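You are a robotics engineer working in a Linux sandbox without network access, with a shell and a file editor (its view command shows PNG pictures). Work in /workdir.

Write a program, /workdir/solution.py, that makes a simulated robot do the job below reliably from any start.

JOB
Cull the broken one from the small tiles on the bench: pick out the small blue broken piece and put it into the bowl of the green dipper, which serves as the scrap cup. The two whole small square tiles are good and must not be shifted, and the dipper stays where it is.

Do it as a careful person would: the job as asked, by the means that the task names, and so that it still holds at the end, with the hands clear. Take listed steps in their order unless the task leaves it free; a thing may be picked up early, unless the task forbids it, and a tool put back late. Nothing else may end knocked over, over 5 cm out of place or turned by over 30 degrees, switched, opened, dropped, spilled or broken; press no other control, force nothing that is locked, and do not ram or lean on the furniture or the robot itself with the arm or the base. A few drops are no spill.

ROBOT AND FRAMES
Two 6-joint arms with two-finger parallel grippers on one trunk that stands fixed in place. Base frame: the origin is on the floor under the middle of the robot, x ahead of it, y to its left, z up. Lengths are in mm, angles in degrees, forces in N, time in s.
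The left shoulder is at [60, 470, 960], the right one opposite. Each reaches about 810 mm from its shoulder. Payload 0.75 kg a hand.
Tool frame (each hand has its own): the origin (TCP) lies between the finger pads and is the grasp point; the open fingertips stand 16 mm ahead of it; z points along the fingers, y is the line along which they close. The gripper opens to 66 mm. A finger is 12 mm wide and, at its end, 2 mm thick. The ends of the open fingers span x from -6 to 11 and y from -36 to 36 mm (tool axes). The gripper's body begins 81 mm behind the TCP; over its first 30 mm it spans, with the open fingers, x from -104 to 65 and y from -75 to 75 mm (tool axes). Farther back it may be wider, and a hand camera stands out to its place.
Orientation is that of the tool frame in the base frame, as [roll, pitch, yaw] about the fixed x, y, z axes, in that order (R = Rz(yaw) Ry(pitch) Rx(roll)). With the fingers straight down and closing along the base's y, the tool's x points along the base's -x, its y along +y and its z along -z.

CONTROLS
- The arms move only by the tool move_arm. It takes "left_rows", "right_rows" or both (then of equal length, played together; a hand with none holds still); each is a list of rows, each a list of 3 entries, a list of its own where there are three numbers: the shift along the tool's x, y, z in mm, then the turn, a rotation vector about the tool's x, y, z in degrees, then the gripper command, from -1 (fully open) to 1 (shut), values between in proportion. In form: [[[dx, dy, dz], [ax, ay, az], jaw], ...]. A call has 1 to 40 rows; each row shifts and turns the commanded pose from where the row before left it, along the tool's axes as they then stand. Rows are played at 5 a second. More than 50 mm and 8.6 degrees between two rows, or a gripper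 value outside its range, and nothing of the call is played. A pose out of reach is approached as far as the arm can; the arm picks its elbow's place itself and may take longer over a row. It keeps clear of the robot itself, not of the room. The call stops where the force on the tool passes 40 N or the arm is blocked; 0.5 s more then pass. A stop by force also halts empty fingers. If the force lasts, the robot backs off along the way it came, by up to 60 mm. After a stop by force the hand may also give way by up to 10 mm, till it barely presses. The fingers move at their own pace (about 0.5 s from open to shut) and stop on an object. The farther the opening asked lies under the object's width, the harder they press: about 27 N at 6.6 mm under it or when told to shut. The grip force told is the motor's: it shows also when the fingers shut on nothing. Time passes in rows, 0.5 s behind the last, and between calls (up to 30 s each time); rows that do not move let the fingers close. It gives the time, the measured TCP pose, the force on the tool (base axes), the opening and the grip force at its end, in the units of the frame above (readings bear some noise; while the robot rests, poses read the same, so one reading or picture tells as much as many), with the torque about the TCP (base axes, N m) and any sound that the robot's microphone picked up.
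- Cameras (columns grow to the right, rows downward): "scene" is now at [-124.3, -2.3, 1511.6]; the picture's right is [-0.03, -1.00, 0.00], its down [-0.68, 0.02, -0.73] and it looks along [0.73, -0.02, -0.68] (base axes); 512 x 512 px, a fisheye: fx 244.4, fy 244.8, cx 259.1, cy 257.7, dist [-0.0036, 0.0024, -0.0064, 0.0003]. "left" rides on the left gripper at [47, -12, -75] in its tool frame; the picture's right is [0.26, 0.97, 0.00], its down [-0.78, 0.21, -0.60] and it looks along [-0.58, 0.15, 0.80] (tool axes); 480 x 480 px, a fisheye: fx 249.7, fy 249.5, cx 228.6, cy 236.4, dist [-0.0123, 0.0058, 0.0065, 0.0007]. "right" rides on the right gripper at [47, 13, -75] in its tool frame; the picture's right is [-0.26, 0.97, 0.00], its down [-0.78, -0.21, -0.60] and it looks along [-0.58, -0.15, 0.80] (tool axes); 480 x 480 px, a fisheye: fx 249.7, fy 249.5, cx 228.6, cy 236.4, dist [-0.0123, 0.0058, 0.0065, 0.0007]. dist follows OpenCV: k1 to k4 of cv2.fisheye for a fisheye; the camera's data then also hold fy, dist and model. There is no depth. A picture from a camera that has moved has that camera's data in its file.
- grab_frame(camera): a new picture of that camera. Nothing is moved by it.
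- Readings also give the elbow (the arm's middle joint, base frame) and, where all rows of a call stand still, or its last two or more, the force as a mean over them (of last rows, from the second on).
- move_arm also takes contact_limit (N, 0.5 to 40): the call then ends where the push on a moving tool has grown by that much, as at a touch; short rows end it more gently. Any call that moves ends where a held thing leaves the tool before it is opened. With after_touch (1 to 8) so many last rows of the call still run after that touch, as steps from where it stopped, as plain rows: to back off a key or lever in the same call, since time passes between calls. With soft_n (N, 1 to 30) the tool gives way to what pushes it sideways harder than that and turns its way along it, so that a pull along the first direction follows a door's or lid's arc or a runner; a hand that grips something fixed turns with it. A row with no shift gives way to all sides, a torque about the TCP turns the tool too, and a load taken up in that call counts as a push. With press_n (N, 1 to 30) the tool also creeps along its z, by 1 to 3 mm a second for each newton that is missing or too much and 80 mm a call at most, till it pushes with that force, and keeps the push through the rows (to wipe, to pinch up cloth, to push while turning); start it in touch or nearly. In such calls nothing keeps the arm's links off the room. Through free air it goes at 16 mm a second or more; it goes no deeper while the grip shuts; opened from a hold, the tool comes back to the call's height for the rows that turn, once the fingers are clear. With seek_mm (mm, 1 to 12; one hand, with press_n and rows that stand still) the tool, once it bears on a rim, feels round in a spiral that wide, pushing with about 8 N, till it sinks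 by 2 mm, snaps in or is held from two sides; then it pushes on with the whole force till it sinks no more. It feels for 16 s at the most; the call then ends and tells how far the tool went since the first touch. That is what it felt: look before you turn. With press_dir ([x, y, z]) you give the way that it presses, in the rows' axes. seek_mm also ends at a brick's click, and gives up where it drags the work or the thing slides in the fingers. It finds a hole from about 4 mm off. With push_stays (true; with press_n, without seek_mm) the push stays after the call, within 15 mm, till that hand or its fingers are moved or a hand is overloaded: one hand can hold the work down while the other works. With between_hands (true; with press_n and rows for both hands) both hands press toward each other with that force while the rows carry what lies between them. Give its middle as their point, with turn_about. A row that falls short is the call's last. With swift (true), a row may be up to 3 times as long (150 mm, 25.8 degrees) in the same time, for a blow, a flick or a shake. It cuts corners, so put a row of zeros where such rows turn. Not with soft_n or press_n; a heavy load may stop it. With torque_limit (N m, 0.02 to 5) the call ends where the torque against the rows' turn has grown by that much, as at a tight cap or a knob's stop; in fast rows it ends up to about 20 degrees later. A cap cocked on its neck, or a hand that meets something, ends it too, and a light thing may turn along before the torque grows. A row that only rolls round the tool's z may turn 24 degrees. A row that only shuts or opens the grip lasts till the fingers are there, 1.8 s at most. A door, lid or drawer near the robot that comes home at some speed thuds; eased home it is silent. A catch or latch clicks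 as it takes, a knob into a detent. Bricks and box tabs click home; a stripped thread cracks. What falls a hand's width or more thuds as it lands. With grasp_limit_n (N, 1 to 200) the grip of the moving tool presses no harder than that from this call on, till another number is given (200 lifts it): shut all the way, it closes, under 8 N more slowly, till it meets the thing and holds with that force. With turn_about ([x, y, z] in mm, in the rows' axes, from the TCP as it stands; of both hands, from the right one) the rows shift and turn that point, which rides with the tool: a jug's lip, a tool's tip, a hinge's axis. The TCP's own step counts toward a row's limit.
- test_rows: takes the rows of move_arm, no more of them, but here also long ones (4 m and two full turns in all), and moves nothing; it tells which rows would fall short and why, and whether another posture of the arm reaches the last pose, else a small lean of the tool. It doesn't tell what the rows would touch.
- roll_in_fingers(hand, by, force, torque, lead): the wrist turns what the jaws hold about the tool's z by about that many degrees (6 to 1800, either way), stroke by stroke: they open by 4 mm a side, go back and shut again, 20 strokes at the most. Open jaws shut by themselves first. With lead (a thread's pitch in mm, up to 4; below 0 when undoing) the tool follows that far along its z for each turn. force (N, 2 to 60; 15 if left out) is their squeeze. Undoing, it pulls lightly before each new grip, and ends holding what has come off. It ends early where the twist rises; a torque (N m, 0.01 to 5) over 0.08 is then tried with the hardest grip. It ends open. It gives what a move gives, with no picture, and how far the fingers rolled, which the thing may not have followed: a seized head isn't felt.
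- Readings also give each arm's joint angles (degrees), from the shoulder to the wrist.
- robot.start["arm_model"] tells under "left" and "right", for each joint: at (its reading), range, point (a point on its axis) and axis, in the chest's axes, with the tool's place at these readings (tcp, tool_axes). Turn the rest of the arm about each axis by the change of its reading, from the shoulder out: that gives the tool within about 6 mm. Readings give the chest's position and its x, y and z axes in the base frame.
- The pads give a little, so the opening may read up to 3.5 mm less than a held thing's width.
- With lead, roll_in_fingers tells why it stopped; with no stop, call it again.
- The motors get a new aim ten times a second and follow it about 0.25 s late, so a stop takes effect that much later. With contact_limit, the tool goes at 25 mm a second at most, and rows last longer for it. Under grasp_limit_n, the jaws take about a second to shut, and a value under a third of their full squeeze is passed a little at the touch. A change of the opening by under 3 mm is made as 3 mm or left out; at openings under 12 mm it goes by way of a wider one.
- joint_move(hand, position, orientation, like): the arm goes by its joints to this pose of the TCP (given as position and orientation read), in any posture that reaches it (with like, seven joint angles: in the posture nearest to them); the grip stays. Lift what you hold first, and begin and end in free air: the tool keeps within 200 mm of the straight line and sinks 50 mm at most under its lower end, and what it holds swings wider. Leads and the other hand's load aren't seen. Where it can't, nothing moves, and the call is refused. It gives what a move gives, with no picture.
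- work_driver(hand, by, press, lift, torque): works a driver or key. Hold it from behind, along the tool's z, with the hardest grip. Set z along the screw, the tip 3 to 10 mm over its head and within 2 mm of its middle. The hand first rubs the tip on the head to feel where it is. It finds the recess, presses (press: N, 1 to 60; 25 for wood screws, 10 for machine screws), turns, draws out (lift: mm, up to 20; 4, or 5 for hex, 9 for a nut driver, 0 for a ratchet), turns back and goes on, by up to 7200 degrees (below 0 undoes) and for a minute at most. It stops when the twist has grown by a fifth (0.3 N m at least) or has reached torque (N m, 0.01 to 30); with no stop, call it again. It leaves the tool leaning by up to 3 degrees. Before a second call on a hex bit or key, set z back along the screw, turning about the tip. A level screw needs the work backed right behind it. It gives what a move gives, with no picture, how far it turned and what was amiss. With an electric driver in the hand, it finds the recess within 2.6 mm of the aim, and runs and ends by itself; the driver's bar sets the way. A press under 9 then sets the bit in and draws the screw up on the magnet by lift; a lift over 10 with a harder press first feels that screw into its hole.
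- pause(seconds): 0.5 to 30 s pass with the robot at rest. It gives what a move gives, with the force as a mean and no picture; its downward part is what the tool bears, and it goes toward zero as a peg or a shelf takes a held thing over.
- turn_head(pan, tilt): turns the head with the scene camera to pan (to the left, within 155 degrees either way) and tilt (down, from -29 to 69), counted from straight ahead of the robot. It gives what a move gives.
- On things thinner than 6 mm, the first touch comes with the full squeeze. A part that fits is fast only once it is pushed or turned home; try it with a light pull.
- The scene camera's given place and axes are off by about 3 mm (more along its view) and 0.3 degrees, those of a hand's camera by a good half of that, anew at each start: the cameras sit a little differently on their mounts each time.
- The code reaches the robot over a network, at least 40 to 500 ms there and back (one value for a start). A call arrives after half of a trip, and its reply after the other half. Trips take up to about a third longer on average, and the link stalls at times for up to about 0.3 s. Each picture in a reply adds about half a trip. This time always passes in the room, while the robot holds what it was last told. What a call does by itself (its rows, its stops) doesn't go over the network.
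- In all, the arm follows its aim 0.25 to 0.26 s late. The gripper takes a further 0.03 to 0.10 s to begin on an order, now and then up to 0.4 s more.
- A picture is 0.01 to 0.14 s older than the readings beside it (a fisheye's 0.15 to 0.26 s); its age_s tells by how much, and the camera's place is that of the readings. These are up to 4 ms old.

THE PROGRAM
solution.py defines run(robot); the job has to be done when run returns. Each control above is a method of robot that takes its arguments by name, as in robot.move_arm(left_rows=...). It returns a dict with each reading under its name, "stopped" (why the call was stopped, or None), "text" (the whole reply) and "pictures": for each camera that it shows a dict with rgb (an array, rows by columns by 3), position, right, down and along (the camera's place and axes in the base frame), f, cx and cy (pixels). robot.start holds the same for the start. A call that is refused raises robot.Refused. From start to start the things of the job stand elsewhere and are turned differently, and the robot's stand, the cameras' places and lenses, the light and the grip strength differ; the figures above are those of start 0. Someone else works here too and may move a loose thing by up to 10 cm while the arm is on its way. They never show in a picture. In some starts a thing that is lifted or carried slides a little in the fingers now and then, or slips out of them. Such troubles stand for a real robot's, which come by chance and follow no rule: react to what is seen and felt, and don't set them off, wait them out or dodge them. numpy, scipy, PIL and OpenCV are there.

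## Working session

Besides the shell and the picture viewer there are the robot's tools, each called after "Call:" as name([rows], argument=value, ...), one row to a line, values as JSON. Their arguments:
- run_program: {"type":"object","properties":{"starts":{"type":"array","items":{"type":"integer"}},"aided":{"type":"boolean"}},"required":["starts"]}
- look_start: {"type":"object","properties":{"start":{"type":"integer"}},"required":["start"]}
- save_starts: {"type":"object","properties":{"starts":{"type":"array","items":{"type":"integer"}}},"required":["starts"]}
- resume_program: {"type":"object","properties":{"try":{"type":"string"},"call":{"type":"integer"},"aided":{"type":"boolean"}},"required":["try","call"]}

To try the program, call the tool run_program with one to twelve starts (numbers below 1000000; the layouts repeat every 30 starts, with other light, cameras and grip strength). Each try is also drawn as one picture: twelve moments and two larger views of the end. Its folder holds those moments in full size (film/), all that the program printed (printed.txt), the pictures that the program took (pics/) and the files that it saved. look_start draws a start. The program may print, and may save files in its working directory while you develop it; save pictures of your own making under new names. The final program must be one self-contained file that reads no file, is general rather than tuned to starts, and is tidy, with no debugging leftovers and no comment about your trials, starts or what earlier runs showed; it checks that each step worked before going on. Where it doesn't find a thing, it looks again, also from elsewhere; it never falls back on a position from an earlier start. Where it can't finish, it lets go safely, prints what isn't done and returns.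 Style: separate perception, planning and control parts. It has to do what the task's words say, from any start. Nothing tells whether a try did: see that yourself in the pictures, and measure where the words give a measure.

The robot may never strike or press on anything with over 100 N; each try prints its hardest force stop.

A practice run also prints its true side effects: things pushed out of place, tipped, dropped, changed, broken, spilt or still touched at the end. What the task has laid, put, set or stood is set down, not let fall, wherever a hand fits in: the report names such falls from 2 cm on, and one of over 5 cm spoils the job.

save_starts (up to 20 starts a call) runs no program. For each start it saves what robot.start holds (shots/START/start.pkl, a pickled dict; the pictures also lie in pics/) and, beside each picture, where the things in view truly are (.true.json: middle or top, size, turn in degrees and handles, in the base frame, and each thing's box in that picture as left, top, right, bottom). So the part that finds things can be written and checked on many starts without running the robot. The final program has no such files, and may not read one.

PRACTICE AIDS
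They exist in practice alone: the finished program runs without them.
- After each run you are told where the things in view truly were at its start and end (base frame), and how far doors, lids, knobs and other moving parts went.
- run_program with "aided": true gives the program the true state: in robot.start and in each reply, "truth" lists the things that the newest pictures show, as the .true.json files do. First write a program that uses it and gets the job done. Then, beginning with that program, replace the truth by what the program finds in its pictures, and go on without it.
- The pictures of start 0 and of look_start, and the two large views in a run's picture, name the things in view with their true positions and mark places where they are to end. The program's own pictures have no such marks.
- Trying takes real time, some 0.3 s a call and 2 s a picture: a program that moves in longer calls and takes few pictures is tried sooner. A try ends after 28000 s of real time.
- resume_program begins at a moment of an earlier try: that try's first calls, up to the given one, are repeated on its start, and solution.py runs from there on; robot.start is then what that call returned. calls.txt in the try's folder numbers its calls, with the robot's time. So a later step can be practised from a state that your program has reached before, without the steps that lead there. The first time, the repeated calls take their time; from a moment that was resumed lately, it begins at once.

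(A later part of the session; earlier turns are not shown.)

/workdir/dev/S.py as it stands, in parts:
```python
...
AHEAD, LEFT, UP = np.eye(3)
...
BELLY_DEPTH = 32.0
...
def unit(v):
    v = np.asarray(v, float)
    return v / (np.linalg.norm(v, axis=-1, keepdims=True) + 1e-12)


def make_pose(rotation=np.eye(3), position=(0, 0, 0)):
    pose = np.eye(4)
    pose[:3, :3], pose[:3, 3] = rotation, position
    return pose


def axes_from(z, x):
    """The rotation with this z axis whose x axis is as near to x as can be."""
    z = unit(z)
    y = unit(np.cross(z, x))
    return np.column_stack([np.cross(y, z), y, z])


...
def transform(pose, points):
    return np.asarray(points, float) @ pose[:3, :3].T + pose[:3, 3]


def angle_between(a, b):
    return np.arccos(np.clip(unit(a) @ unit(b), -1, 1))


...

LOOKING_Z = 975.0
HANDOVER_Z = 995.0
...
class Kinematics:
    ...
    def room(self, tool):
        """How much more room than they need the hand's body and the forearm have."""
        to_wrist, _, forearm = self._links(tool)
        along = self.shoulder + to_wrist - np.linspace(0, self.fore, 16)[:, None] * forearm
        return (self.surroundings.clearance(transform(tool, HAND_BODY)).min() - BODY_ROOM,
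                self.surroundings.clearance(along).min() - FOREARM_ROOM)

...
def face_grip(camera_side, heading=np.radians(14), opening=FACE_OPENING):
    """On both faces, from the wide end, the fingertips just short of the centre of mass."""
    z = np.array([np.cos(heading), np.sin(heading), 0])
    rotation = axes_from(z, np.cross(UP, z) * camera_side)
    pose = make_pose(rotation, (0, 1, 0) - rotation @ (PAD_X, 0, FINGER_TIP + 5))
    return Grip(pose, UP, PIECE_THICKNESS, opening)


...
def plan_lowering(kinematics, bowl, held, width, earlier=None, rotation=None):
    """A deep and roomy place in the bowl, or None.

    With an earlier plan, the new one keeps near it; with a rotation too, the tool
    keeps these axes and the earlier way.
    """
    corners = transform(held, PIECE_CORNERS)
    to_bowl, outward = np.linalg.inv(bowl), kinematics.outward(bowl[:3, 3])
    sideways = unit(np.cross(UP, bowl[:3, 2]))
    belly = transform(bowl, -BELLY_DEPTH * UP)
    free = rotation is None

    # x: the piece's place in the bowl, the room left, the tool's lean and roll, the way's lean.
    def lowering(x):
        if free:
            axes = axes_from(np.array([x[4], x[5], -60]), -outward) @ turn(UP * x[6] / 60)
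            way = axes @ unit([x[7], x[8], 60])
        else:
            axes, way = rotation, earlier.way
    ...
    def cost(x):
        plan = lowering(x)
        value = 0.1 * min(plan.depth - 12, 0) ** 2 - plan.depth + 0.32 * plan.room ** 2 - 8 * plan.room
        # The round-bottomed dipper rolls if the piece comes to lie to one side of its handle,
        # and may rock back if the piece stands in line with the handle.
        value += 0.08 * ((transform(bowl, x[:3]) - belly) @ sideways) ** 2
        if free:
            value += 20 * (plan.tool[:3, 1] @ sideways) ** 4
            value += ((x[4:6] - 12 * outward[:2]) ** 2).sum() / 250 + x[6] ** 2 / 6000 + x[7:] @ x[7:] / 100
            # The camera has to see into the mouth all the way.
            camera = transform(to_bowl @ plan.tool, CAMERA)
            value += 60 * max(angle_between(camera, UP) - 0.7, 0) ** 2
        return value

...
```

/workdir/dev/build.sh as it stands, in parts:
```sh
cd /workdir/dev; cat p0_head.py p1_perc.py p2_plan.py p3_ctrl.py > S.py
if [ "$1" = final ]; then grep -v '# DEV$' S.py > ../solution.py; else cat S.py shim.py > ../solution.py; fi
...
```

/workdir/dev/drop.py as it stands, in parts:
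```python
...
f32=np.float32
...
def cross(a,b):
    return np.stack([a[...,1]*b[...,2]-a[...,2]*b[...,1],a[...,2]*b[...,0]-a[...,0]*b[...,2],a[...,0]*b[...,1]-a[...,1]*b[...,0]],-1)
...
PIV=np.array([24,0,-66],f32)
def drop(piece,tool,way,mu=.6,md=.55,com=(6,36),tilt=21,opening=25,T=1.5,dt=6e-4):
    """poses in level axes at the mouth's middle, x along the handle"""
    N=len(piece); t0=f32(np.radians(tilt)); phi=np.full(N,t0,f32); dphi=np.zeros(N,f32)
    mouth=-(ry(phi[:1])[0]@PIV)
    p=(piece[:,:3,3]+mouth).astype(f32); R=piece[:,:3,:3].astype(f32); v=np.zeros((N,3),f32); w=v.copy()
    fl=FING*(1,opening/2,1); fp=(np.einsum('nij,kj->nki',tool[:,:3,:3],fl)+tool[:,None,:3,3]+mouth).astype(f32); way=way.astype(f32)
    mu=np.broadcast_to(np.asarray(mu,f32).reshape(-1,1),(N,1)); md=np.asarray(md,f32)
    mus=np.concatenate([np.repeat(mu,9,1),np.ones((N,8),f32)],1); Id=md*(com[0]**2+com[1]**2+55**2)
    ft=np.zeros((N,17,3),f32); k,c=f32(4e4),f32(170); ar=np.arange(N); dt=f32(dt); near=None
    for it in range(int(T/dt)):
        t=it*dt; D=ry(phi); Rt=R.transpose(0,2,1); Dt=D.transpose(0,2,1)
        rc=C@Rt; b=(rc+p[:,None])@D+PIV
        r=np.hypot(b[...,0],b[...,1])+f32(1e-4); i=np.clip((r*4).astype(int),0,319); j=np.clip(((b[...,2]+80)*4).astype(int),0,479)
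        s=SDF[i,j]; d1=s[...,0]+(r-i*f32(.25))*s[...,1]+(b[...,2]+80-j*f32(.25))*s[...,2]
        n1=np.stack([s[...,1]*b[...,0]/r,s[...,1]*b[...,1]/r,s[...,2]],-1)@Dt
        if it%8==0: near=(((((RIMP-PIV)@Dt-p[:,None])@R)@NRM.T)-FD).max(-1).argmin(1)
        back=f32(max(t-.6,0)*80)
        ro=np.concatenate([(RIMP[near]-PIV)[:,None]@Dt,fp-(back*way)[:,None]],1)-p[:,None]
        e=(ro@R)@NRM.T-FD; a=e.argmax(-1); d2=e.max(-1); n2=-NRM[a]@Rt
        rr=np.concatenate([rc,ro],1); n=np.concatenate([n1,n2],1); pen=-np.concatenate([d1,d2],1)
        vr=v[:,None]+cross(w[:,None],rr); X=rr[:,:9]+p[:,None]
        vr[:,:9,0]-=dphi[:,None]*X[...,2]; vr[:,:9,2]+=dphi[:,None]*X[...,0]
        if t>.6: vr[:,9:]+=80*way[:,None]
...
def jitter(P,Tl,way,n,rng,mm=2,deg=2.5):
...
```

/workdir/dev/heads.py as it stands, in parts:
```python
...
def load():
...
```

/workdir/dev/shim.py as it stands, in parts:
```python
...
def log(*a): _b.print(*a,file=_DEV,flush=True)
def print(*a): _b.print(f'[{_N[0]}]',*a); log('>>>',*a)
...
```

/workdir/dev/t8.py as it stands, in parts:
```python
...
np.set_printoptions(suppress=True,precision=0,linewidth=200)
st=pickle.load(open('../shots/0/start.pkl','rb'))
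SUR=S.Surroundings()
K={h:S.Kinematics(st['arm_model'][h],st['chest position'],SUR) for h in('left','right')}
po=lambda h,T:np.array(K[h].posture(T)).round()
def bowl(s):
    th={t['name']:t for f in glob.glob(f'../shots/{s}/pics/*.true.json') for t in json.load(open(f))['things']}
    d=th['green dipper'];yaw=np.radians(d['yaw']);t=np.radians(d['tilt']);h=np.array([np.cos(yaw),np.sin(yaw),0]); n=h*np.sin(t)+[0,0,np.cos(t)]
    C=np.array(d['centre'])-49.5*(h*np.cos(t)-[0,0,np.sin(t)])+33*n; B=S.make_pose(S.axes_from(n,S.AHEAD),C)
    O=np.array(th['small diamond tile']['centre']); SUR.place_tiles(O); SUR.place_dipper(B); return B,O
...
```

```bash
cd /workdir/dev; cat > t75.py <<'E'
import S,numpy as np,pickle,sys
np.set_printoptions(precision=0,suppress=True,linewidth=200)
O=sum([pickle.load(open(f'plans{i}.pkl','rb')) for i in(0,1)],[])
for o in O:
    c=S.transform(o['P'],np.c_[S.PIECE_OUTLINE,np.zeros(4)]); o['c']=c; Q=o['P']
    o['head']=np.degrees(np.arctan2(abs((c[2]-c[1])[1]),(c[2]-c[1])[0]))  # sharp->blunt, 0 = towards the handle
    o['lean']=np.degrees(np.arcsin(-Q[2,2]*Q[0,2]))  # of the faces, top towards the handle
def show(o): return 'L%2d cs%2d risk %3.0f d%3.0f r%3.0f roll %4.0f view %2.0f head %3.0f lean %3.0f com %s sharp %s blunt %s'%(o['s'],o['cs'],100*o['risk'],o['depth'],o['room'],o['roll'],o['view'],o['head'],o['lean'],o['P'][:3,3],o['c'][1],o['c'][2])
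if __name__=='__main__':
    print(len(O))
    for s in range(30):
        X=sorted([o for o in O if o['s']==s],key=lambda o:o['risk']-o['room']/100)
        if X: print(show(X[0]),'n',len(X),'zero',sum(o['risk']==0 for o in X))
    r=np.array([o['risk'] for o in O]); h=np.array([o['head'] for o in O]); a=np.array([(o['c'][1][0]*.4+o['c'][2][0]*.6) for o in O]); l=np.array([o['lean'] for o in O]); cx=np.array([o['P'][0,3] for o in O])
    def table(u,ue,v,ve):
        print('      ',' '.join('%7.0f'%x for x in ve[:-1]))
        for i in range(len(ue)-1):
            m=(u>=ue[i])&(u<ue[i+1]); print('%5.0f '%ue[i],' '.join('%3.0f/%-3d'%(100*r[k].mean(),k.sum()) if (k:=m&(v>=ve[j])&(v<ve[j+1])).any() else '       ' for j in range(len(ve)-1)))
    table(h,np.arange(0,181,15),cx,np.arange(-9,13,3)); table(h,np.arange(0,181,15),l,np.arange(-25,30,5)); table(cx,np.arange(-9,13,3),l,np.arange(-25,30,5))
E
python3 t75.py
```

```text
1008
L 0 cs 1 risk   0 d 13 r  8 roll -158 view 10 head  22 lean   8 com [ -3.   6. -13.] sharp [-21.   7. -47.] blunt [ 19.  23. -22.] n 36 zero 19
L 1 cs 1 risk   0 d 23 r 11 roll  133 view 23 head 109 lean   5 com [  1.   4. -23.] sharp [  3. -12. -58.] blunt [-11.  28. -33.] n 36 zero 17
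L 2 cs 1 risk   0 d 22 r 11 roll  152 view 18 head  83 lean  15 com [ -4.  -2. -22.] sharp [-13.  16. -55.] blunt [ -8. -28. -34.] n 36 zero 18
L 3 cs 1 risk   0 d 17 r  9 roll -143 view  9 head  95 lean   8 com [  2.  -5. -17.] sharp [ -1.   4. -55.] blunt [ -4. -32. -22.] n 36 zero 12
L 4 cs-1 risk   0 d 22 r 12 roll  -27 view 44 head  76 lean  15 com [ -4.  -1. -22.] sharp [-16.  18. -54.] blunt [ -5. -27. -36.] n 36 zero 23
L 6 cs-1 risk   0 d 22 r 10 roll  -38 view 47 head  93 lean   5 com [  4.   4. -22.] sharp [  3. -12. -58.] blunt [  1.  31. -33.] n 36 zero 19
L 7 cs-1 risk   0 d 21 r 10 roll  -26 view 47 head  96 lean   4 com [  4.   4. -21.] sharp [  4. -11. -57.] blunt [ -0.  31. -31.] n 36 zero 23
L 8 cs 1 risk   0 d 15 r  9 roll -100 view 36 head  68 lean  -8 com [  5.   1. -15.] sharp [ -2.  28. -42.] blunt [ 16. -17. -34.] n 36 zero 11
L 9 cs-1 risk   0 d 22 r 12 roll  -71 view 46 head  29 lean   6 com [ -4.  -2. -22.] sharp [-30.   7. -49.] blunt [ 12. -17. -41.] n 36 zero 22
L10 cs-1 risk   0 d 11 r  9 roll  -78 view 40 head  91 lean  -9 com [  4.   2. -11.] sharp [  8. -23. -41.] blunt [  7.  25. -28.] n 36 zero 15
L11 cs-1 risk   0 d 17 r 11 roll  -85 view 36 head  50 lean  16 com [ -0.  -0. -17.] sharp [-25.  16. -42.] blunt [  6. -21. -36.] n 36 zero 19
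L12 cs-1 risk   0 d 26 r 11 roll  -77 view 36 head  76 lean  14 com [ -3.  -1. -26.] sharp [-15.  22. -55.] blunt [ -3. -24. -42.] n 36 zero 16
L13 cs 1 risk   0 d 13 r 10 roll  -88 view 32 head   8 lean  -3 com [ -2.   3. -13.] sharp [-33.  15. -33.] blunt [ 15.   8. -36.] n 36 zero 16
L14 cs 1 risk   0 d  4 r  9 roll  -65 view 44 head 114 lean -17 com [ 6. -2. -4.] sharp [ 22.  16. -35.] blunt [  3. -27. -18.] n 36 zero 9
L15 cs-1 risk   0 d 23 r 11 roll   -9 view 42 head 110 lean   6 com [  1.  -4. -23.] sharp [  4.  12. -58.] blunt [-11. -28. -33.] n 36 zero 23
L16 cs-1 risk   0 d 15 r 10 roll  113 view 40 head  53 lean  -9 com [  4.   4. -15.] sharp [-10.  31. -40.] blunt [ 19.  -9. -36.] n 36 zero 16
L17 cs-1 risk   0 d 23 r 11 roll  -57 view 46 head  88 lean  10 com [  0.  -2. -23.] sharp [ -5.  15. -57.] blunt [ -3. -28. -35.] n 36 zero 19
L18 cs 1 risk   0 d 24 r 11 roll   49 view 29 head  22 lean   5 com [ -7.  -2. -24.] sharp [-39.   5. -45.] blunt [  6. -13. -47.] n 36 zero 21
L19 cs-1 risk   0 d 22 r 11 roll  -44 view 43 head  66 lean   0 com [  4.  -1. -22.] sharp [ -6. -24. -52.] blunt [ 13.  20. -39.] n 36 zero 18
L20 cs-1 risk   0 d 11 r  9 roll  -70 view 40 head 102 lean  -9 com [  3.   2. -11.] sharp [ 11. -20. -42.] blunt [  2.  26. -26.] n 36 zero 13
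L21 cs-1 risk   0 d 26 r 11 roll -101 view 34 head  30 lean   6 com [ -5.  -2. -26.] sharp [-35.  10. -47.] blunt [  7. -14. -48.] n 36 zero 20
L22 cs-1 risk   0 d 10 r  7 roll   24 view 69 head  13 lean   2 com [ -2.  -0. -10.] sharp [-17.   0. -46.] blunt [ 23.  -9. -19.] n 36 zero 10
L23 cs 1 risk   0 d  4 r  9 roll   44 view 44 head 102 lean -15 com [ 5.  0. -4.] sharp [ 16. -24. -32.] blunt [  6.  23. -21.] n 36 zero 15
L24 cs-1 risk   0 d 21 r 11 roll    5 view 45 head 101 lean   5 com [  4.  -5. -21.] sharp [  4.  11. -57.] blunt [ -4. -30. -32.] n 36 zero 19
L26 cs-1 risk   0 d 23 r 12 roll  -61 view 41 head 102 lean   6 com [  1.   3. -23.] sharp [  2. -15. -58.] blunt [ -7.  28. -35.] n 36 zero 22
L27 cs 1 risk   0 d  6 r  7 roll  -81 view 46 head  72 lean -20 com [ 8.  4. -6.] sharp [  7.  35. -30.] blunt [ 22. -11. -26.] n 36 zero 18
L28 cs 1 risk   0 d 14 r 10 roll -146 view  5 head  50 lean  14 com [ -2.   2. -14.] sharp [-17.  -5. -49.] blunt [  9.  27. -22.] n 36 zero 23
L29 cs-1 risk   0 d 25 r 12 roll  -14 view 41 head  78 lean  10 com [ -0.  -1. -25.] sharp [ -9.  21. -56.] blunt [  0. -25. -40.] n 36 zero 18
            -9      -6      -3       0       3       6       9
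    0    0/1     0/6     0/19    0/41    0/15    6/2          
   15    0/1     0/9     0/16    0/35    2/23    4/3          
   30            0/2     0/18    1/30    2/20    1/6          
   45    9/2     1/5     2/18    3/30    3/19    6/6          
   60   19/1    27/4     3/10    2/25    6/30    6/23    0/1  
   75   34/2     4/7     1/21    6/24    5/29    3/6     6/2  
   90   31/1    21/5     2/17    2/32    6/29    7/10    0/1  
  105   34/2    42/6    14/12   11/22    8/23    6/9    12/2  
  120   72/2    61/8    65/17   43/33   43/23   15/8          
  135   94/2    74/8    89/22   80/29   84/10   80/4          
  150   88/3    90/12   89/19   94/34   99/11  100/1          
  165           90/10   92/26   96/28   99/11  100/3          
           -25     -20     -15     -10      -5       0       5      10      15      20
    0                                    0/43    0/40    0/1                          
   15                    0/1     0/8     2/34    0/25    0/16    0/3                  
   30                    0/5     4/11    2/20    0/13    0/15    0/10    0/2          
   45            0/1     6/3    10/17    2/15    0/13    0/8     1/15    2/8          
   60            3/7    12/13    9/15    3/12    1/13    0/14    7/14    9/6          
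   75    0/1     6/4    14/10    8/9     3/9     2/14    0/9     1/20   12/14    9/2  
   90    0/2    15/3    11/12    6/8     4/7     3/12    1/19    2/16    9/15   31/1  
  105            6/5     6/11   12/14   13/11   10/11   10/9    16/7    35/8          
  120           43/12   32/6    44/19   52/11   43/11   53/8    58/17   38/7          
  135           69/2    83/3    82/17   84/14   77/11   86/22   83/6                  
  150                  100/2    89/13   87/22   96/38  100/5                          
  165                           96/6    93/43   97/29                                 
           -25     -20     -15     -10      -5       0       5      10      15      20
   -9                                    0/1    66/4     6/1    66/4    38/7          
   -6                           27/3    41/19   60/26   51/10   27/12   29/10   19/2  
   -3                   33/3    52/17   53/61   34/53   23/34   16/36    7/11         
    0           40/5    22/11   45/57   32/101  32/86   15/53   12/35    7/15         
    3           33/16   19/37   17/47   16/47   27/48   27/21    8/14    6/13         
    6    0/2     5/11    8/15   23/13    5/12   25/13   37/7     9/6     9/2          
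    9    0/1     0/2                                             6/1    19/1    12/1  
```

```bash
cd /workdir/dev; cat t63.py; tail -32 ../runs/024_start357/dev.txt | cut -c1-200
```

```text
import sys,pickle,numpy as np
from PIL import Image
run='../runs/'+sys.argv[1]; st,L,F=pickle.load(open(run+'/log.pkl','rb'))
P={p['tag']:p['rgb'] for n,k,r in L for p in r.get('pictures',{}).values()}
ims=[np.array(Image.fromarray(P[t]).resize((600,600),Image.BICUBIC)) for t in sys.argv[2:]]
ims+=[ims[0]*0]*(-len(ims)%3)
Image.fromarray(np.vstack([np.hstack(ims[i:i+3]) for i in range(0,len(ims),3)])).save('../v.png')
      plan 15.6 4.2 [  24.   -4.   66. -160.] [ 6. 23.]
      gap 70 miss [ 0.1 -1.2  1.7]
 70 t=171.2 left n=7 [496.4, 26.2, 959.5] F [-1.8, 2.1, 3.1] w 17.0 32.9 T1.5 q [ 44  44  44   4  71 160]   
   [71l] track_held_piece q=1.00 (array([503.4,  18.8, 943. ]), array([ 0., -0., -0.])) [-0.1 -0.1  0.1]
        tilt 23 to -74
   [71l] find_bowl q=0.62 (array([508.5,   8.8, 915.9]), array([-0.3, -1. , -0.5])) [-0.4 -0.3 -0.1]
      plan 16.8 4.2 [  21.   -4.   68. -160.] [ 5. 23.]
      gap 45 miss [-2.2 -1.5 -2.1]
 72 t=174.6 left n=8 [499.7, 18.4, 930.5] F [-21.0, 20.6, -4.8] w 17.0 33.3 T-4.3 q [ 45  47  43   4  69 160]   
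 73 t=176.4 left n=5 [502.1, 15.9, 933.0] F [-4.4, 4.6, 1.4] w 17.0 32.9 T0.3 q [ 45  48  42   4  69 160]   
 74 t=179.0 left n=8 [501.9, 15.4, 934.5] F [19.0, -19.2, -1.6] w 17.0 32.9 T-0.3 q [ 45  48  42   4  69 160]   
   [75l] track_held_piece q=1.00 (array([509. ,   8.1, 918.3]), array([0.1, 0.2, 0. ])) [ 0.4 -0.2 -0.3]
        tilt 23 to -75
   [75l] find_bowl q=0.62 (array([508.4,   7.4, 915.6]), array([-0.1, -1.4, -0.3])) [ 0.1 -0.3 -0.1]
      plan 16.5 4.2 [  22.   -4.   67. -160.] [ 5. 23.]
      gap 20 miss [ 0.4 -0.5 -0.1]
 76 t=182.4 left n=8 [503.3, 14.3, 931.3] F [-12.4, 11.1, -1.4] w 17.0 33.4 T-1.8 q [ 45  48  43   4  68 160]   
 77 t=184.5 left n=6 [505.9, 11.3, 924.6] F [5.7, -4.6, 5.9] w 17.0 33.3 T3.6 q [ 45  48  43   4  67 160]   
 78 t=186.3 left n=5 [505.4, 11.5, 919.5] F [5.4, -5.8, 6.2] w 17.0 33.1 T3.9 q [ 45  48  44   4  66 160]   
 79 t=188.2 left n=5 [505.2, 11.6, 916.0] F [-6.6, 6.5, 2.8] w 17.0 32.6 T1.0 q [ 45  49  44   4  66 160]   
        tilt 23 to -75
   [80l] find_bowl q=0.62 (array([508.1,   7.1, 915.7]), array([-0.2, -0.3,  0.1])) [ 0.2 -0.5 -0.2]
 81 t=190.7 left n=3 [504.7, 11.0, 915.9] F [-15.5, 16.2, -1.9] w 25.2 0.1 T-2.0 q [ 45  49  44   4  66 160]   
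 82 t=194.0 left n=12 [493.2, 24.6, 976.0] F [-2.6, 1.2, -9.7] w 25.2 0.0 T-5.6 q [ 44  43  43   4  72 160]   
 83 t=195.7 left n=3 [493.4, 24.9, 977.8] F [3.5, -4.4, -5.3] w 65.9 0.2 T-3.2 q [ 44  43  43   4  72 160]   
        tilt 21 to -73
   [84l] find_bowl q=0.96 (array([501.9,  28.4, 914.4]), array([-6.5, 21. , -1.1])) [-2.  -0.3  0.1]
      blue 405
 85 t=202.6 left n=26 [282.7, 270.3, 1139.3] F [11.1, -8.3, 7.5] w 65.9 0.1 T-0.1 q [ 42 -10  86   1 104  42]   
      peak 0.114
   [87s] spot_piece [492.  38. 891.]
>>> The broken piece lies in the dipper's bowl.
```

```bash
cd /workdir/dev; python3 t63.py 024_start357 75l 80l 84l; cp ../v.png ../v1.png; python3 - <<'E'
import pickle,numpy as np
from PIL import Image
st,L,F=pickle.load(open('../runs/024_start357/log.pkl','rb'))
ims=[]
for i in (75,78,80,81,82):
    n,k,r=L[i]; print(i+1,n,list(r.get('pictures',{})),[l for l in r['text'].split('\n') if 'sound' in l or 'heard' in l])
E
```

```text
76 move_arm [] []
79 move_arm [] []
81 move_arm [] []
82 move_arm [] []
83 move_arm [] []
```

View /workdir/v1.png

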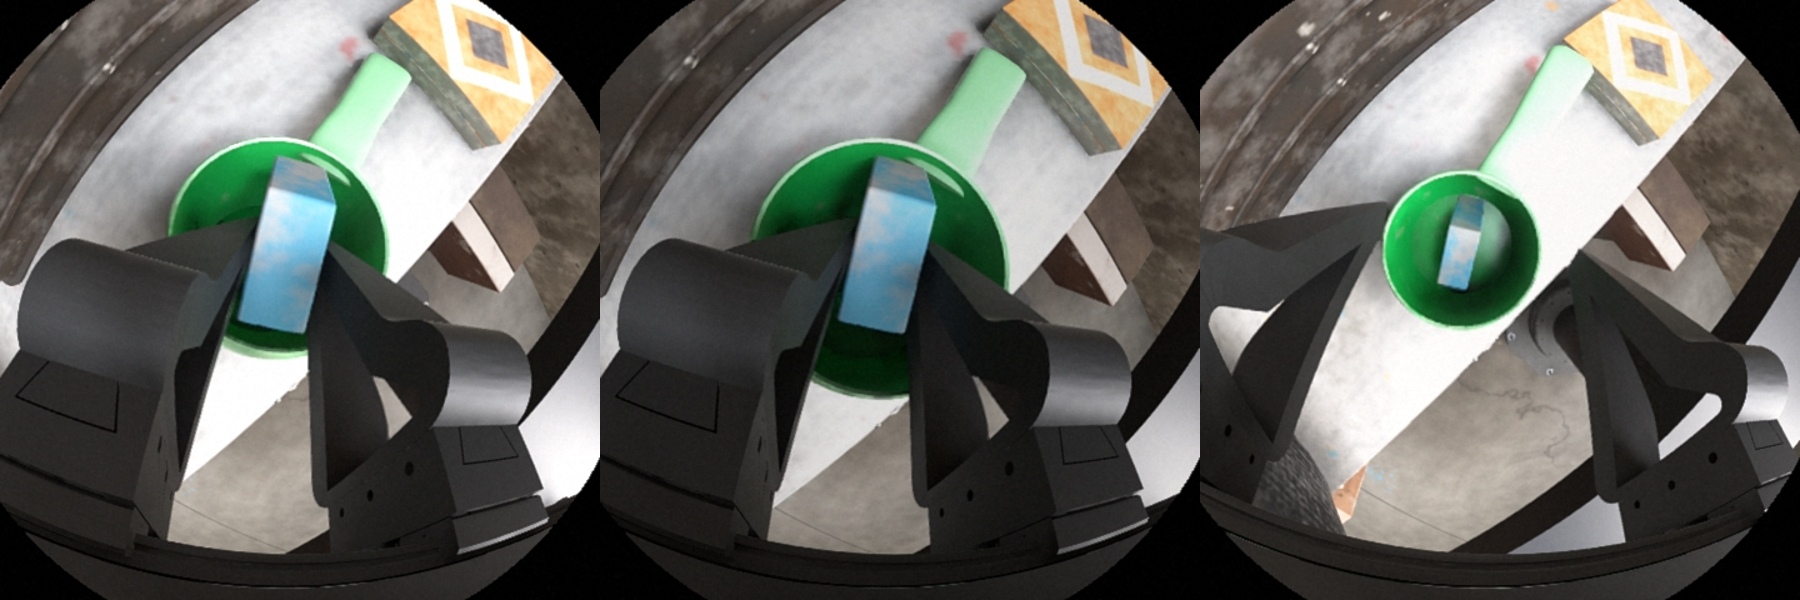

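```bash
cd /workdir/dev; python3 - <<'E'
s=open('drop.py').read()
s=s.replace("T=1.5,dt=6e-4):","T=1.5,dt=6e-4,shrink=0):")
s=s.replace("r=np.hypot(b[...,0],b[...,1])+f32(1e-4); i=np.clip((r*4)","r0=np.hypot(b[...,0],b[...,1])+f32(1e-4); r=r0+shrink; i=np.clip((r*4)")
s=s.replace("s[...,1]*b[...,0]/r,s[...,1]*b[...,1]/r,","s[...,1]*b[...,0]/r0,s[...,1]*b[...,1]/r0,")
s=s.replace("    N=len(piece);","    shrink=np.asarray(shrink,f32).reshape(-1,1); N=len(piece);")
open('drop.py','w').write(s)
E
cat > t72.py <<'E'
import drop,S,pickle,numpy as np,time,sys
np.set_printoptions(precision=0,suppress=True,linewidth=200)
rel=[r for r in pickle.load(open('releases.pkl','rb')) if r[3]<30 and r[0]>'017']; rel.sort(key=lambda r:int(r[0].split('start')[1])%30)
rng=np.random.default_rng(0); n=12; mus=[.2,.35,.5]; md=float(sys.argv[1]); sh=float(sys.argv[2])
J=[drop.jitter(P,T,T[:3,2],n*len(mus),rng) for _,P,T,_ in rel]
P,T,W=[np.concatenate(x) for x in zip(*J)]; mu=np.tile(np.repeat(mus,n),len(rel))
p,R,phi=drop.drop(P,T,W,mu,md=md,shrink=sh)
p=p.reshape(len(rel),len(mus),n,3); phi=phi.reshape(len(rel),len(mus),n)
print('md',md,sh,len(rel),(phi<10).mean((0,2))*100)
for r,q,f in zip(rel,p,phi):
    if (f<10).mean()>.25 or r[0][-3:] in('357','382','300','352'): print(r[0],'L%2d'%(int(r[0].split('start')[1])%30),' | '.join('rock %3.0f%% x %3.0f z %3.0f'%(100*(f[m]<10).mean(),np.median(q[m,:,0]),850+np.median(q[m,:,2])) for m in range(len(mus))))
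E
export OMP_NUM_THREADS=1 OPENBLAS_NUM_THREADS=1; python3 t72.py 1.4 0 > a.txt & python3 t72.py 1.4 3 > b.txt; wait; cat a.txt b.txt
```

```text
md 1.4 0.0 68 [0. 1. 3.]
022_start300 L 0 rock   0% x   4 z 892 | rock   0% x   4 z 893 | rock   0% x   5 z 893
024_start352 L22 rock   0% x   1 z 877 | rock   0% x   5 z 893 | rock   0% x   5 z 892
025_start382 L22 rock  17% x   6 z 876 | rock  58% x -21 z 862 | rock  75% x -22 z 862
024_start357 L27 rock   0% x   5 z 893 | rock   0% x   5 z 893 | rock   0% x   5 z 893
md 1.4 3.0 68 [3. 2. 2.]
022_start300 L 0 rock  17% x   2 z 893 | rock   0% x   2 z 894 | rock   0% x   2 z 894
022_start311 L11 rock  58% x -26 z 876 | rock  58% x -25 z 876 | rock  42% x -15 z 883
020_start252 L12 rock  75% x -26 z 876 | rock  42% x -15 z 883 | rock  42% x -14 z 884
024_start352 L22 rock   0% x  -2 z 878 | rock   0% x   2 z 893 | rock   0% x   3 z 893
025_start382 L22 rock   0% x   2 z 878 | rock   0% x   2 z 878 | rock   8% x -16 z 874
024_start357 L27 rock   8% x  -2 z 878 | rock   0% x   2 z 892 | rock   0% x   3 z 893
```

```bash
cd /workdir/dev; python3 - <<'E'
s=open('drop.py').read()
s=s.replace("shrink=0):","shrink=0,ledge=0):")
s=s.replace("        n1=np.stack([s[...,1]*b[...,0]/r0,s[...,1]*b[...,1]/r0,s[...,2]],-1)@Dt\n","""        n1=np.stack([s[...,1]*b[...,0]/r0,s[...,1]*b[...,1]/r0,s[...,2]],-1)
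        u=b-np.array([54.5,0,-20],f32); u[...,1]-=np.clip(u[...,1],-10,10); du=np.sqrt((u*u).sum(-1)); dl=du-12-ledge; m=dl<d1
        n1=np.where(m[...,None],u/du[...,None],n1)@Dt; d1=np.minimum(d1,dl)
""")
s=s.replace("shrink=np.asarray(shrink,f32).reshape(-1,1);","shrink=np.asarray(shrink,f32).reshape(-1,1); ledge=np.asarray(ledge,f32).reshape(-1,1);")
open('drop.py','w').write(s)
E
sed -i 's/shrink=sh)/ledge=sh)/' t72.py
export OMP_NUM_THREADS=1 OPENBLAS_NUM_THREADS=1; python3 t72.py 1.3 3 > a.txt & python3 t72.py 1.3 6 > b.txt; wait; cat a.txt b.txt
```

```text
md 1.3 3.0 68 [3. 4. 6.]
022_start300 L 0 rock   0% x   3 z 884 | rock   0% x   4 z 893 | rock   0% x   4 z 893
024_start352 L22 rock   8% x   1 z 877 | rock   8% x   3 z 893 | rock   0% x   4 z 893
025_start382 L22 rock  25% x   6 z 876 | rock  67% x -21 z 862 | rock  75% x -22 z 862
019_start237 L27 rock  42% x   1 z 877 | rock  25% x   3 z 893 | rock  25% x   3 z 893
024_start357 L27 rock  75% x -26 z 871 | rock  58% x -25 z 871 | rock  25% x   2 z 892
md 1.3 6.0 68 [5. 5. 8.]
022_start300 L 0 rock  17% x  -0 z 878 | rock   0% x   3 z 892 | rock   0% x   3 z 893
024_start352 L22 rock  33% x  -1 z 878 | rock  42% x  -1 z 878 | rock  42% x  -4 z 889
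025_start382 L22 rock  25% x   6 z 876 | rock  67% x -21 z 862 | rock  75% x -22 z 862
019_start237 L27 rock  75% x -26 z 871 | rock  67% x -26 z 871 | rock  83% x -26 z 871
024_start357 L27 rock 100% x -26 z 871 | rock  58% x -25 z 871 | rock  58% x -23 z 872
```

```bash
cd /workdir/dev; cat >> drop.py <<'E'
def risks(plans,n,rng):
    J=[jitter(*o,n,rng) for o in plans]; P,T,W=[np.concatenate(x) for x in zip(*J)]; res=[]
    for i in range(0,len(P),1024):
        m=len(P[i:i+1024]); res.append(drop(P[i:i+1024],T[i:i+1024],W[i:i+1024],rng.uniform(.2,.5,m),md=rng.uniform(.9,1.5,m),T=1.4,shrink=rng.uniform(0,1.5,m),ledge=rng.uniform(0,5,m)))
    p,R,phi=[np.concatenate(x) for x in zip(*res)]
    return (phi.reshape(-1,n)<10).mean(1),p.reshape(-1,n,3)
E
cat > t76.py <<'E'
import drop,pickle,sys,numpy as np
O=pickle.load(open(f'plans{sys.argv[1]}.pkl','rb')); r,e=drop.risks([(o['P'],o['T'],o['way']) for o in O],24,np.random.default_rng(1))
for o,a,b in zip(O,r,e): o['risk'],o['end']=a,b
pickle.dump(O,open(f'plans{sys.argv[1]}.pkl','wb'))
E
export OMP_NUM_THREADS=1 OPENBLAS_NUM_THREADS=1; python3 t76.py 0 & python3 t76.py 1; wait
cat > t77.py <<'E'
from t75 import *
r=np.array([o['risk'] for o in O]); h=np.array([o['head'] for o in O]); l=np.array([o['lean'] for o in O]); cx=np.array([o['P'][0,3] for o in O]); mx=np.array([o['c'][:,0].max() for o in O]); d=np.array([o['depth'] for o in O]); sx=np.array([o['c'][1,0] for o in O])
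def table(u,ue,v,ve,sel=True):
    print('      ',' '.join('%7.0f'%x for x in ve[:-1]))
    for i in range(len(ue)-1):
        m=(u>=ue[i])&(u<ue[i+1])&sel; print('%5.0f '%ue[i],' '.join('%3.0f/%-3d'%(100*r[k].mean(),k.sum()) if (k:=m&(v>=ve[j])&(v<ve[j+1])).any() else '       ' for j in range(len(ve)-1)))
table(h,np.arange(0,151,15),l,np.arange(-25,30,5)); table(h,np.arange(0,121,15),mx,np.arange(0,40,4)); table(h,np.arange(0,121,15),sx,np.arange(-40,30,6))
E
python3 t77.py
```

```text
           -25     -20     -15     -10      -5       0       5      10      15      20
    0                                    0/43    1/40    0/1                          
   15                    0/1     0/8     2/34    2/25    0/16    0/3                  
   30                    0/5     1/11    1/20    0/13    0/15    0/10    0/2          
   45            0/1     7/3     3/17    1/15    0/13    0/8     0/15    0/8          
   60            2/7     6/13    5/15    1/12    0/13    0/14    2/14    3/6          
   75    0/1     2/4     3/10    2/9     3/9     1/14    0/9     0/20    3/14    0/2  
   90    0/2     4/3     4/12    4/8     1/7     1/12    0/19    0/16    2/15   25/1  
  105            4/5     2/11    3/14    3/11    3/11    2/9     4/7    12/8          
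  120           25/12   18/6    22/19   22/11   18/11   27/8    23/17   19/7          
  135           40/2    67/3    59/17   60/14   50/11   53/22   56/6                  
             0       4       8      12      16      20      24      28      32
    0                                    0/6     0/22    0/49    3/6     8/1  
   15                            0/2     0/14    0/39    2/25    9/6    21/1  
   30                            0/4     0/24    0/28    2/20                 
   45                    0/14    0/22    1/26    2/13    6/5                  
   60    6/2     3/8     1/21    2/26    3/26    4/11                         
   75    2/10    1/33    1/30    3/12    0/4     0/2                          
   90    1/5     1/25    2/33    4/16    1/15                                 
  105            5/10    6/17    2/14    2/21    5/10    5/4                  
           -40     -34     -28     -22     -16     -10      -4       2       8      14      20
    0    0/6     0/20    0/29    0/22    6/7                                                  
   15    0/6     0/12    0/35    0/19    5/10   15/5                                          
   30            0/7     0/17    0/22    1/15    2/15                                         
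   45            0/2     0/17    0/18    1/22    3/16    3/5                                  
   60                    0/1     3/8     1/24    2/21    4/27    3/13                         
   75                           11/4     0/17    0/26    2/20    2/18    3/6     0/1          
   90                                    8/2     4/8     1/34    1/23    3/16    4/12         
  105                                           21/1    10/5     3/20    5/18    2/20    4/12 
```

```bash
cd /workdir/dev; cp p2_plan.py p2_plan.bak22; python3 - <<'E'
s=open('drop.py').read()
s=s.replace("ledge=0):","ledge=0,lift=0):").replace("shrink=np.asarray(shrink,f32).reshape(-1,1);","shrink=np.asarray(shrink,f32).reshape(-1,1); lift=np.asarray(lift,f32).reshape(-1,1);",1)
s=s.replace("        u=b-np.array","        df=b[...,2]+63-lift; n1=np.where((df<d1)[...,None],np.array([0,0,1],f32),n1); d1=np.minimum(d1,df)\n        u=b-np.array")
s=s.replace("ledge=rng.uniform(0,5,m))","ledge=rng.uniform(0,5,m),lift=np.minimum(rng.uniform(0,6,m),room[i:i+1024]))")
s=s.replace("; res=[]\n","; res=[]\n    room=(np.einsum('nij,kj->nki',P[:,:3,:3],C)+P[:,None,:3,3]).dot([np.sin(.3665),0,np.cos(.3665)]).min(1)+63\n")
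open('drop.py','w').write(s)
s=open('p2_plan.py').read()
old=s[s.index("        # The round-bottomed dipper rolls"):s.index("            value += ((x[4:6] - 12")]
new='''        # The dipper rests on its handle and rolls or rocks back unless the piece, which lands on its
        # sharp corner, sinks towards the handle; yet its blunt corner must not graze the wall there.
        value += 0.08 * ((transform(bowl, x[:3]) - belly) @ sideways) ** 2
        sharp, blunt = (transform(plan.tool, corners[[1, 2]] + corners[[5, 6]]) + plan.tool[:3, 3]) @ towards_handle / 2 - bowl[:3, 3] @ towards_handle
        value += WS * max(sharp + TS, 0) ** 2 + WB * max(abs(blunt - TB) - RB, 0) ** 2
        if free:
'''
s=s.replace(old,new).replace("    belly = transform(bowl, -BELLY_DEPTH * UP)\n    free","    towards_handle = np.cross(sideways, UP)\n    belly = transform(bowl, -BELLY_DEPTH * UP)\n    free")
s=s.replace("LOOKING_Z = 975.0","WS,TS,WB,TB,RB=.08,14,.15,12,8\nLOOKING_Z = 975.0")
open('p2_plan.py','w').write(s)
E
cat p0_head.py p1_perc.py p2_plan.py p3_ctrl.py > S.py
cat > t78.py <<'E'
import S,numpy as np,sys,drop
from t8 import *
if len(sys.argv)>1: S.WS,S.TS,S.WB,S.TB,S.RB=map(float,sys.argv[1].split(','))
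rows=[]
for s in (map(int,sys.argv[2:]) if len(sys.argv)>2 else range(30)):
    B,O=bowl(s); C=B[:3,3]; n=B[:3,2]; hd=S.unit(n*(1,1,0)); Di=np.linalg.inv(S.make_pose(S.axes_from(S.UP,hd),C))
    for cs in(-1,1):
        H=np.linalg.inv(S.face_grip(cs).pose);l=S.plan_lowering(K['left'],B,H,18); T=l.tool; Q=Di@T@H; c=S.transform(Q,np.c_[S.PIECE_OUTLINE,np.zeros(4)])
        rows.append((s,l.cost,(Q,Di@T,Di[:3,:3]@l.way),'c%4.0f d%3.0f r%3.0f roll %4.0f view %2.0f head %3.0f sh %3.0f bl %3.0f'%(l.cost,l.depth,l.room,po('left',T)[3],np.degrees(S.angle_between(S.transform(T,S.CAMERA)-C,n)),np.degrees(np.arctan2(abs((c[2]-c[1])[1]),(c[2]-c[1])[0])),c[1,0],c[2,0])))
r,_=drop.risks([x[2] for x in rows],60,np.random.default_rng(0)); r=r*np.array([x[0] not in(5,25) for x in rows])
best=[]
for i in range(0,len(rows),2):
    print('%2d'%rows[i][0],' | '.join('%s risk %2.0f'%(rows[j][3],100*r[j]) for j in(i,i+1))); best.append(r[i+(rows[i+1][1]<rows[i][1])])
print('mean %.2f best %.2f'%(100*r.mean(),100*np.mean(best)))
E
mkdir -p old; cat p0_head.py p1_perc.py p2_plan.bak22 p3_ctrl.py > old/S.py; cp t78.py t8.py drop.py old/; sed -i 's#\.\./shots#../../shots#g' old/t8.py
export OMP_NUM_THREADS=1 OPENBLAS_NUM_THREADS=1; (cd old; python3 t78.py > ../a.txt) & python3 t78.py > b.txt; wait; awk '{printf "%s:%s/%s ", $1, $(NF/2), $NF}' a.txt; echo; grep -o 'risk *[0-9]*' a.txt | awk '{printf "%s ",$2}'; tail -1 a.txt; cat b.txt
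```

```text
0:0/0 1:0/0 2:0/2 3:0/0 4:0/0 5:0/0 6:0/0 7:0/0 8:0/0 9:0/0 10:0/0 11:3/2 12:0/0 13:0/0 14:0/0 15:3/2 16:0/0 17:0/0 18:3/2 19:0/0 20:0/0 21:2/0 22:2/2 23:0/2 24:2/0 25:0/0 26:0/0 27:2/0 28:0/0 29:0/0 mean:0.44/0.44 
0 0 0 0 0 2 0 0 0 0 0 0 0 0 0 0 0 0 0 0 0 0 3 2 0 0 0 0 0 0 3 2 0 0 0 0 3 2 0 0 0 0 2 0 2 2 0 2 2 0 0 0 0 0 2 0 0 0 0 0 mean 0.44 best 0.44
 0 c -43 d 15 r  8 roll   -5 view 66 head  44 sh -13 bl  16 risk  0 | c -50 d 14 r  8 roll -160 view 10 head  26 sh -15 bl  22 risk  0
 1 c -68 d 22 r 11 roll   -2 view 50 head  65 sh -13 bl   6 risk  0 | c -68 d 22 r 10 roll  -53 view 38 head  58 sh -14 bl  12 risk  0
 2 c -69 d 23 r 11 roll  -71 view 38 head  40 sh -34 bl   4 risk  0 | c -71 d 25 r 10 roll   10 view 41 head  54 sh -26 bl   3 risk  0
 3 c -54 d 17 r  9 roll    1 view 60 head  61 sh -13 bl   7 risk  0 | c -56 d 17 r  9 roll  148 view  5 head  37 sh -16 bl  18 risk  0
 4 c -75 d 26 r 12 roll  -39 view 36 head  69 sh -14 bl   4 risk  0 | c -76 d 27 r 11 roll    5 view 32 head  63 sh -18 bl   5 risk  0
 5 c -69 d 24 r 11 roll   83 view 43 head  49 sh -31 bl   1 risk  0 | c -71 d 24 r 11 roll   -1 view 26 head  43 sh -34 bl   2 risk  0
 6 c -66 d 21 r 10 roll   -4 view 53 head  58 sh -13 bl  10 risk  0 | c -67 d 22 r 10 roll  -71 view 33 head  48 sh -15 bl  18 risk  0
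 7 c -65 d 21 r 11 roll   -1 view 52 head  66 sh -13 bl   5 risk  0 | c -64 d 22 r  9 roll  -61 view 36 head  45 sh -17 bl  18 risk  0
 8 c -53 d 13 r  9 roll   62 view 42 head  54 sh  -8 bl  20 risk  0 | c -58 d 18 r  9 roll  152 view  4 head  33 sh -15 bl  21 risk  0
 9 c -73 d 24 r 11 roll  -30 view 41 head  68 sh -14 bl   4 risk  0 | c -75 d 27 r 10 roll   21 view 36 head  57 sh -21 bl   5 risk  0
10 c -49 d 12 r  8 roll   56 view 45 head  54 sh  -7 bl  21 risk  0 | c -55 d 18 r  9 roll  156 view  4 head  25 sh -16 bl  24 risk  0
11 c -68 d 23 r 11 roll  -95 view 39 head  42 sh -32 bl   4 risk  0 | c -71 d 25 r 10 roll   -8 view 41 head  47 sh -29 bl   4 risk  0
12 c -73 d 26 r 11 roll -102 view 32 head  50 sh -29 bl   3 risk  0 | c -76 d 26 r 11 roll  -27 view 33 head  49 sh -28 bl   4 risk  0
13 c -62 d 20 r 10 roll   14 view 55 head  67 sh -13 bl   3 risk  0 | c -62 d 20 r 10 roll -145 view  4 head  50 sh -18 bl  10 risk  0
14 c -32 d 10 r  8 roll    1 view 68 head   0 sh -15 bl  27 risk  3 | c -42 d 11 r  8 roll  152 view 15 head  17 sh -13 bl  26 risk  0
15 c -71 d 24 r 11 roll  -71 view 38 head  44 sh -32 bl   4 risk  0 | c -73 d 26 r 10 roll   11 view 39 head  50 sh -28 bl   3 risk  0
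16 c -59 d 19 r 10 roll   -2 view 58 head  53 sh -14 bl  12 risk  0 | c -61 d 19 r 10 roll -159 view  1 head  35 sh -19 bl  17 risk  0
17 c -73 d 26 r 11 roll  -97 view 33 head  41 sh -34 bl   4 risk  0 | c -75 d 27 r 11 roll   -9 view 35 head  46 sh -30 bl   4 risk  0
18 c -73 d 26 r 11 roll -111 view 32 head  39 sh -35 bl   4 risk  0 | c -75 d 26 r 11 roll    2 view 33 head  25 sh -37 bl   7 risk  0
19 c -71 d 26 r 10 roll   75 view 39 head  56 sh -14 bl  14 risk  0 | c -71 d 26 r 10 roll -102 view 31 head  57 sh -13 bl  13 risk  0
20 c -57 d 15 r  9 roll   75 view 40 head  53 sh -10 bl  19 risk  0 | c -58 d 17 r  9 roll  157 view  4 head  41 sh -14 bl  19 risk  0
21 c -72 d 25 r 11 roll  -87 view 36 head  43 sh -32 bl   3 risk  0 | c -75 d 27 r 11 roll    4 view 36 head  42 sh -31 bl   5 risk  0
22 c -37 d 11 r  9 roll   -1 view 66 head   1 sh -16 bl  26 risk  0 | c -46 d 12 r  8 roll  153 view 12 head  17 sh -15 bl  25 risk  3
23 c -54 d 18 r  9 roll   16 view 62 head  38 sh -13 bl  20 risk  0 | c -56 d 15 r  9 roll  101 view 36 head  53 sh -10 bl  19 risk  0
24 c -68 d 22 r 11 roll  -25 view 49 head  67 sh -14 bl   4 risk  0 | c -69 d 23 r 10 roll   22 view 43 head  63 sh -19 bl   3 risk  0
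25 c -60 d 18 r 10 roll   75 view 43 head  47 sh -31 bl   3 risk  0 | c -62 d 19 r  9 roll  -14 view 41 head  38 sh -34 bl   2 risk  0
26 c -71 d 23 r 11 roll  -16 view 46 head  61 sh -13 bl  10 risk  0 | c -73 d 26 r 11 roll  -74 view 30 head  57 sh -14 bl  13 risk  0
27 c -32 d 11 r  7 roll   -8 view 70 head  26 sh -13 bl  22 risk  0 | c -44 d 13 r  7 roll  159 view 14 head  35 sh -11 bl  20 risk  0
28 c -53 d 14 r 10 roll   12 view 59 head  66 sh -13 bl   3 risk  0 | c -56 d 16 r 10 roll -148 view  4 head  53 sh -15 bl  10 risk  0
29 c -74 d 25 r 12 roll  -23 view 39 head  69 sh -13 bl   4 risk  0 | c -75 d 27 r 11 roll   22 view 33 head  62 sh -18 bl   5 risk  0
mean 0.11 best 0.11
```

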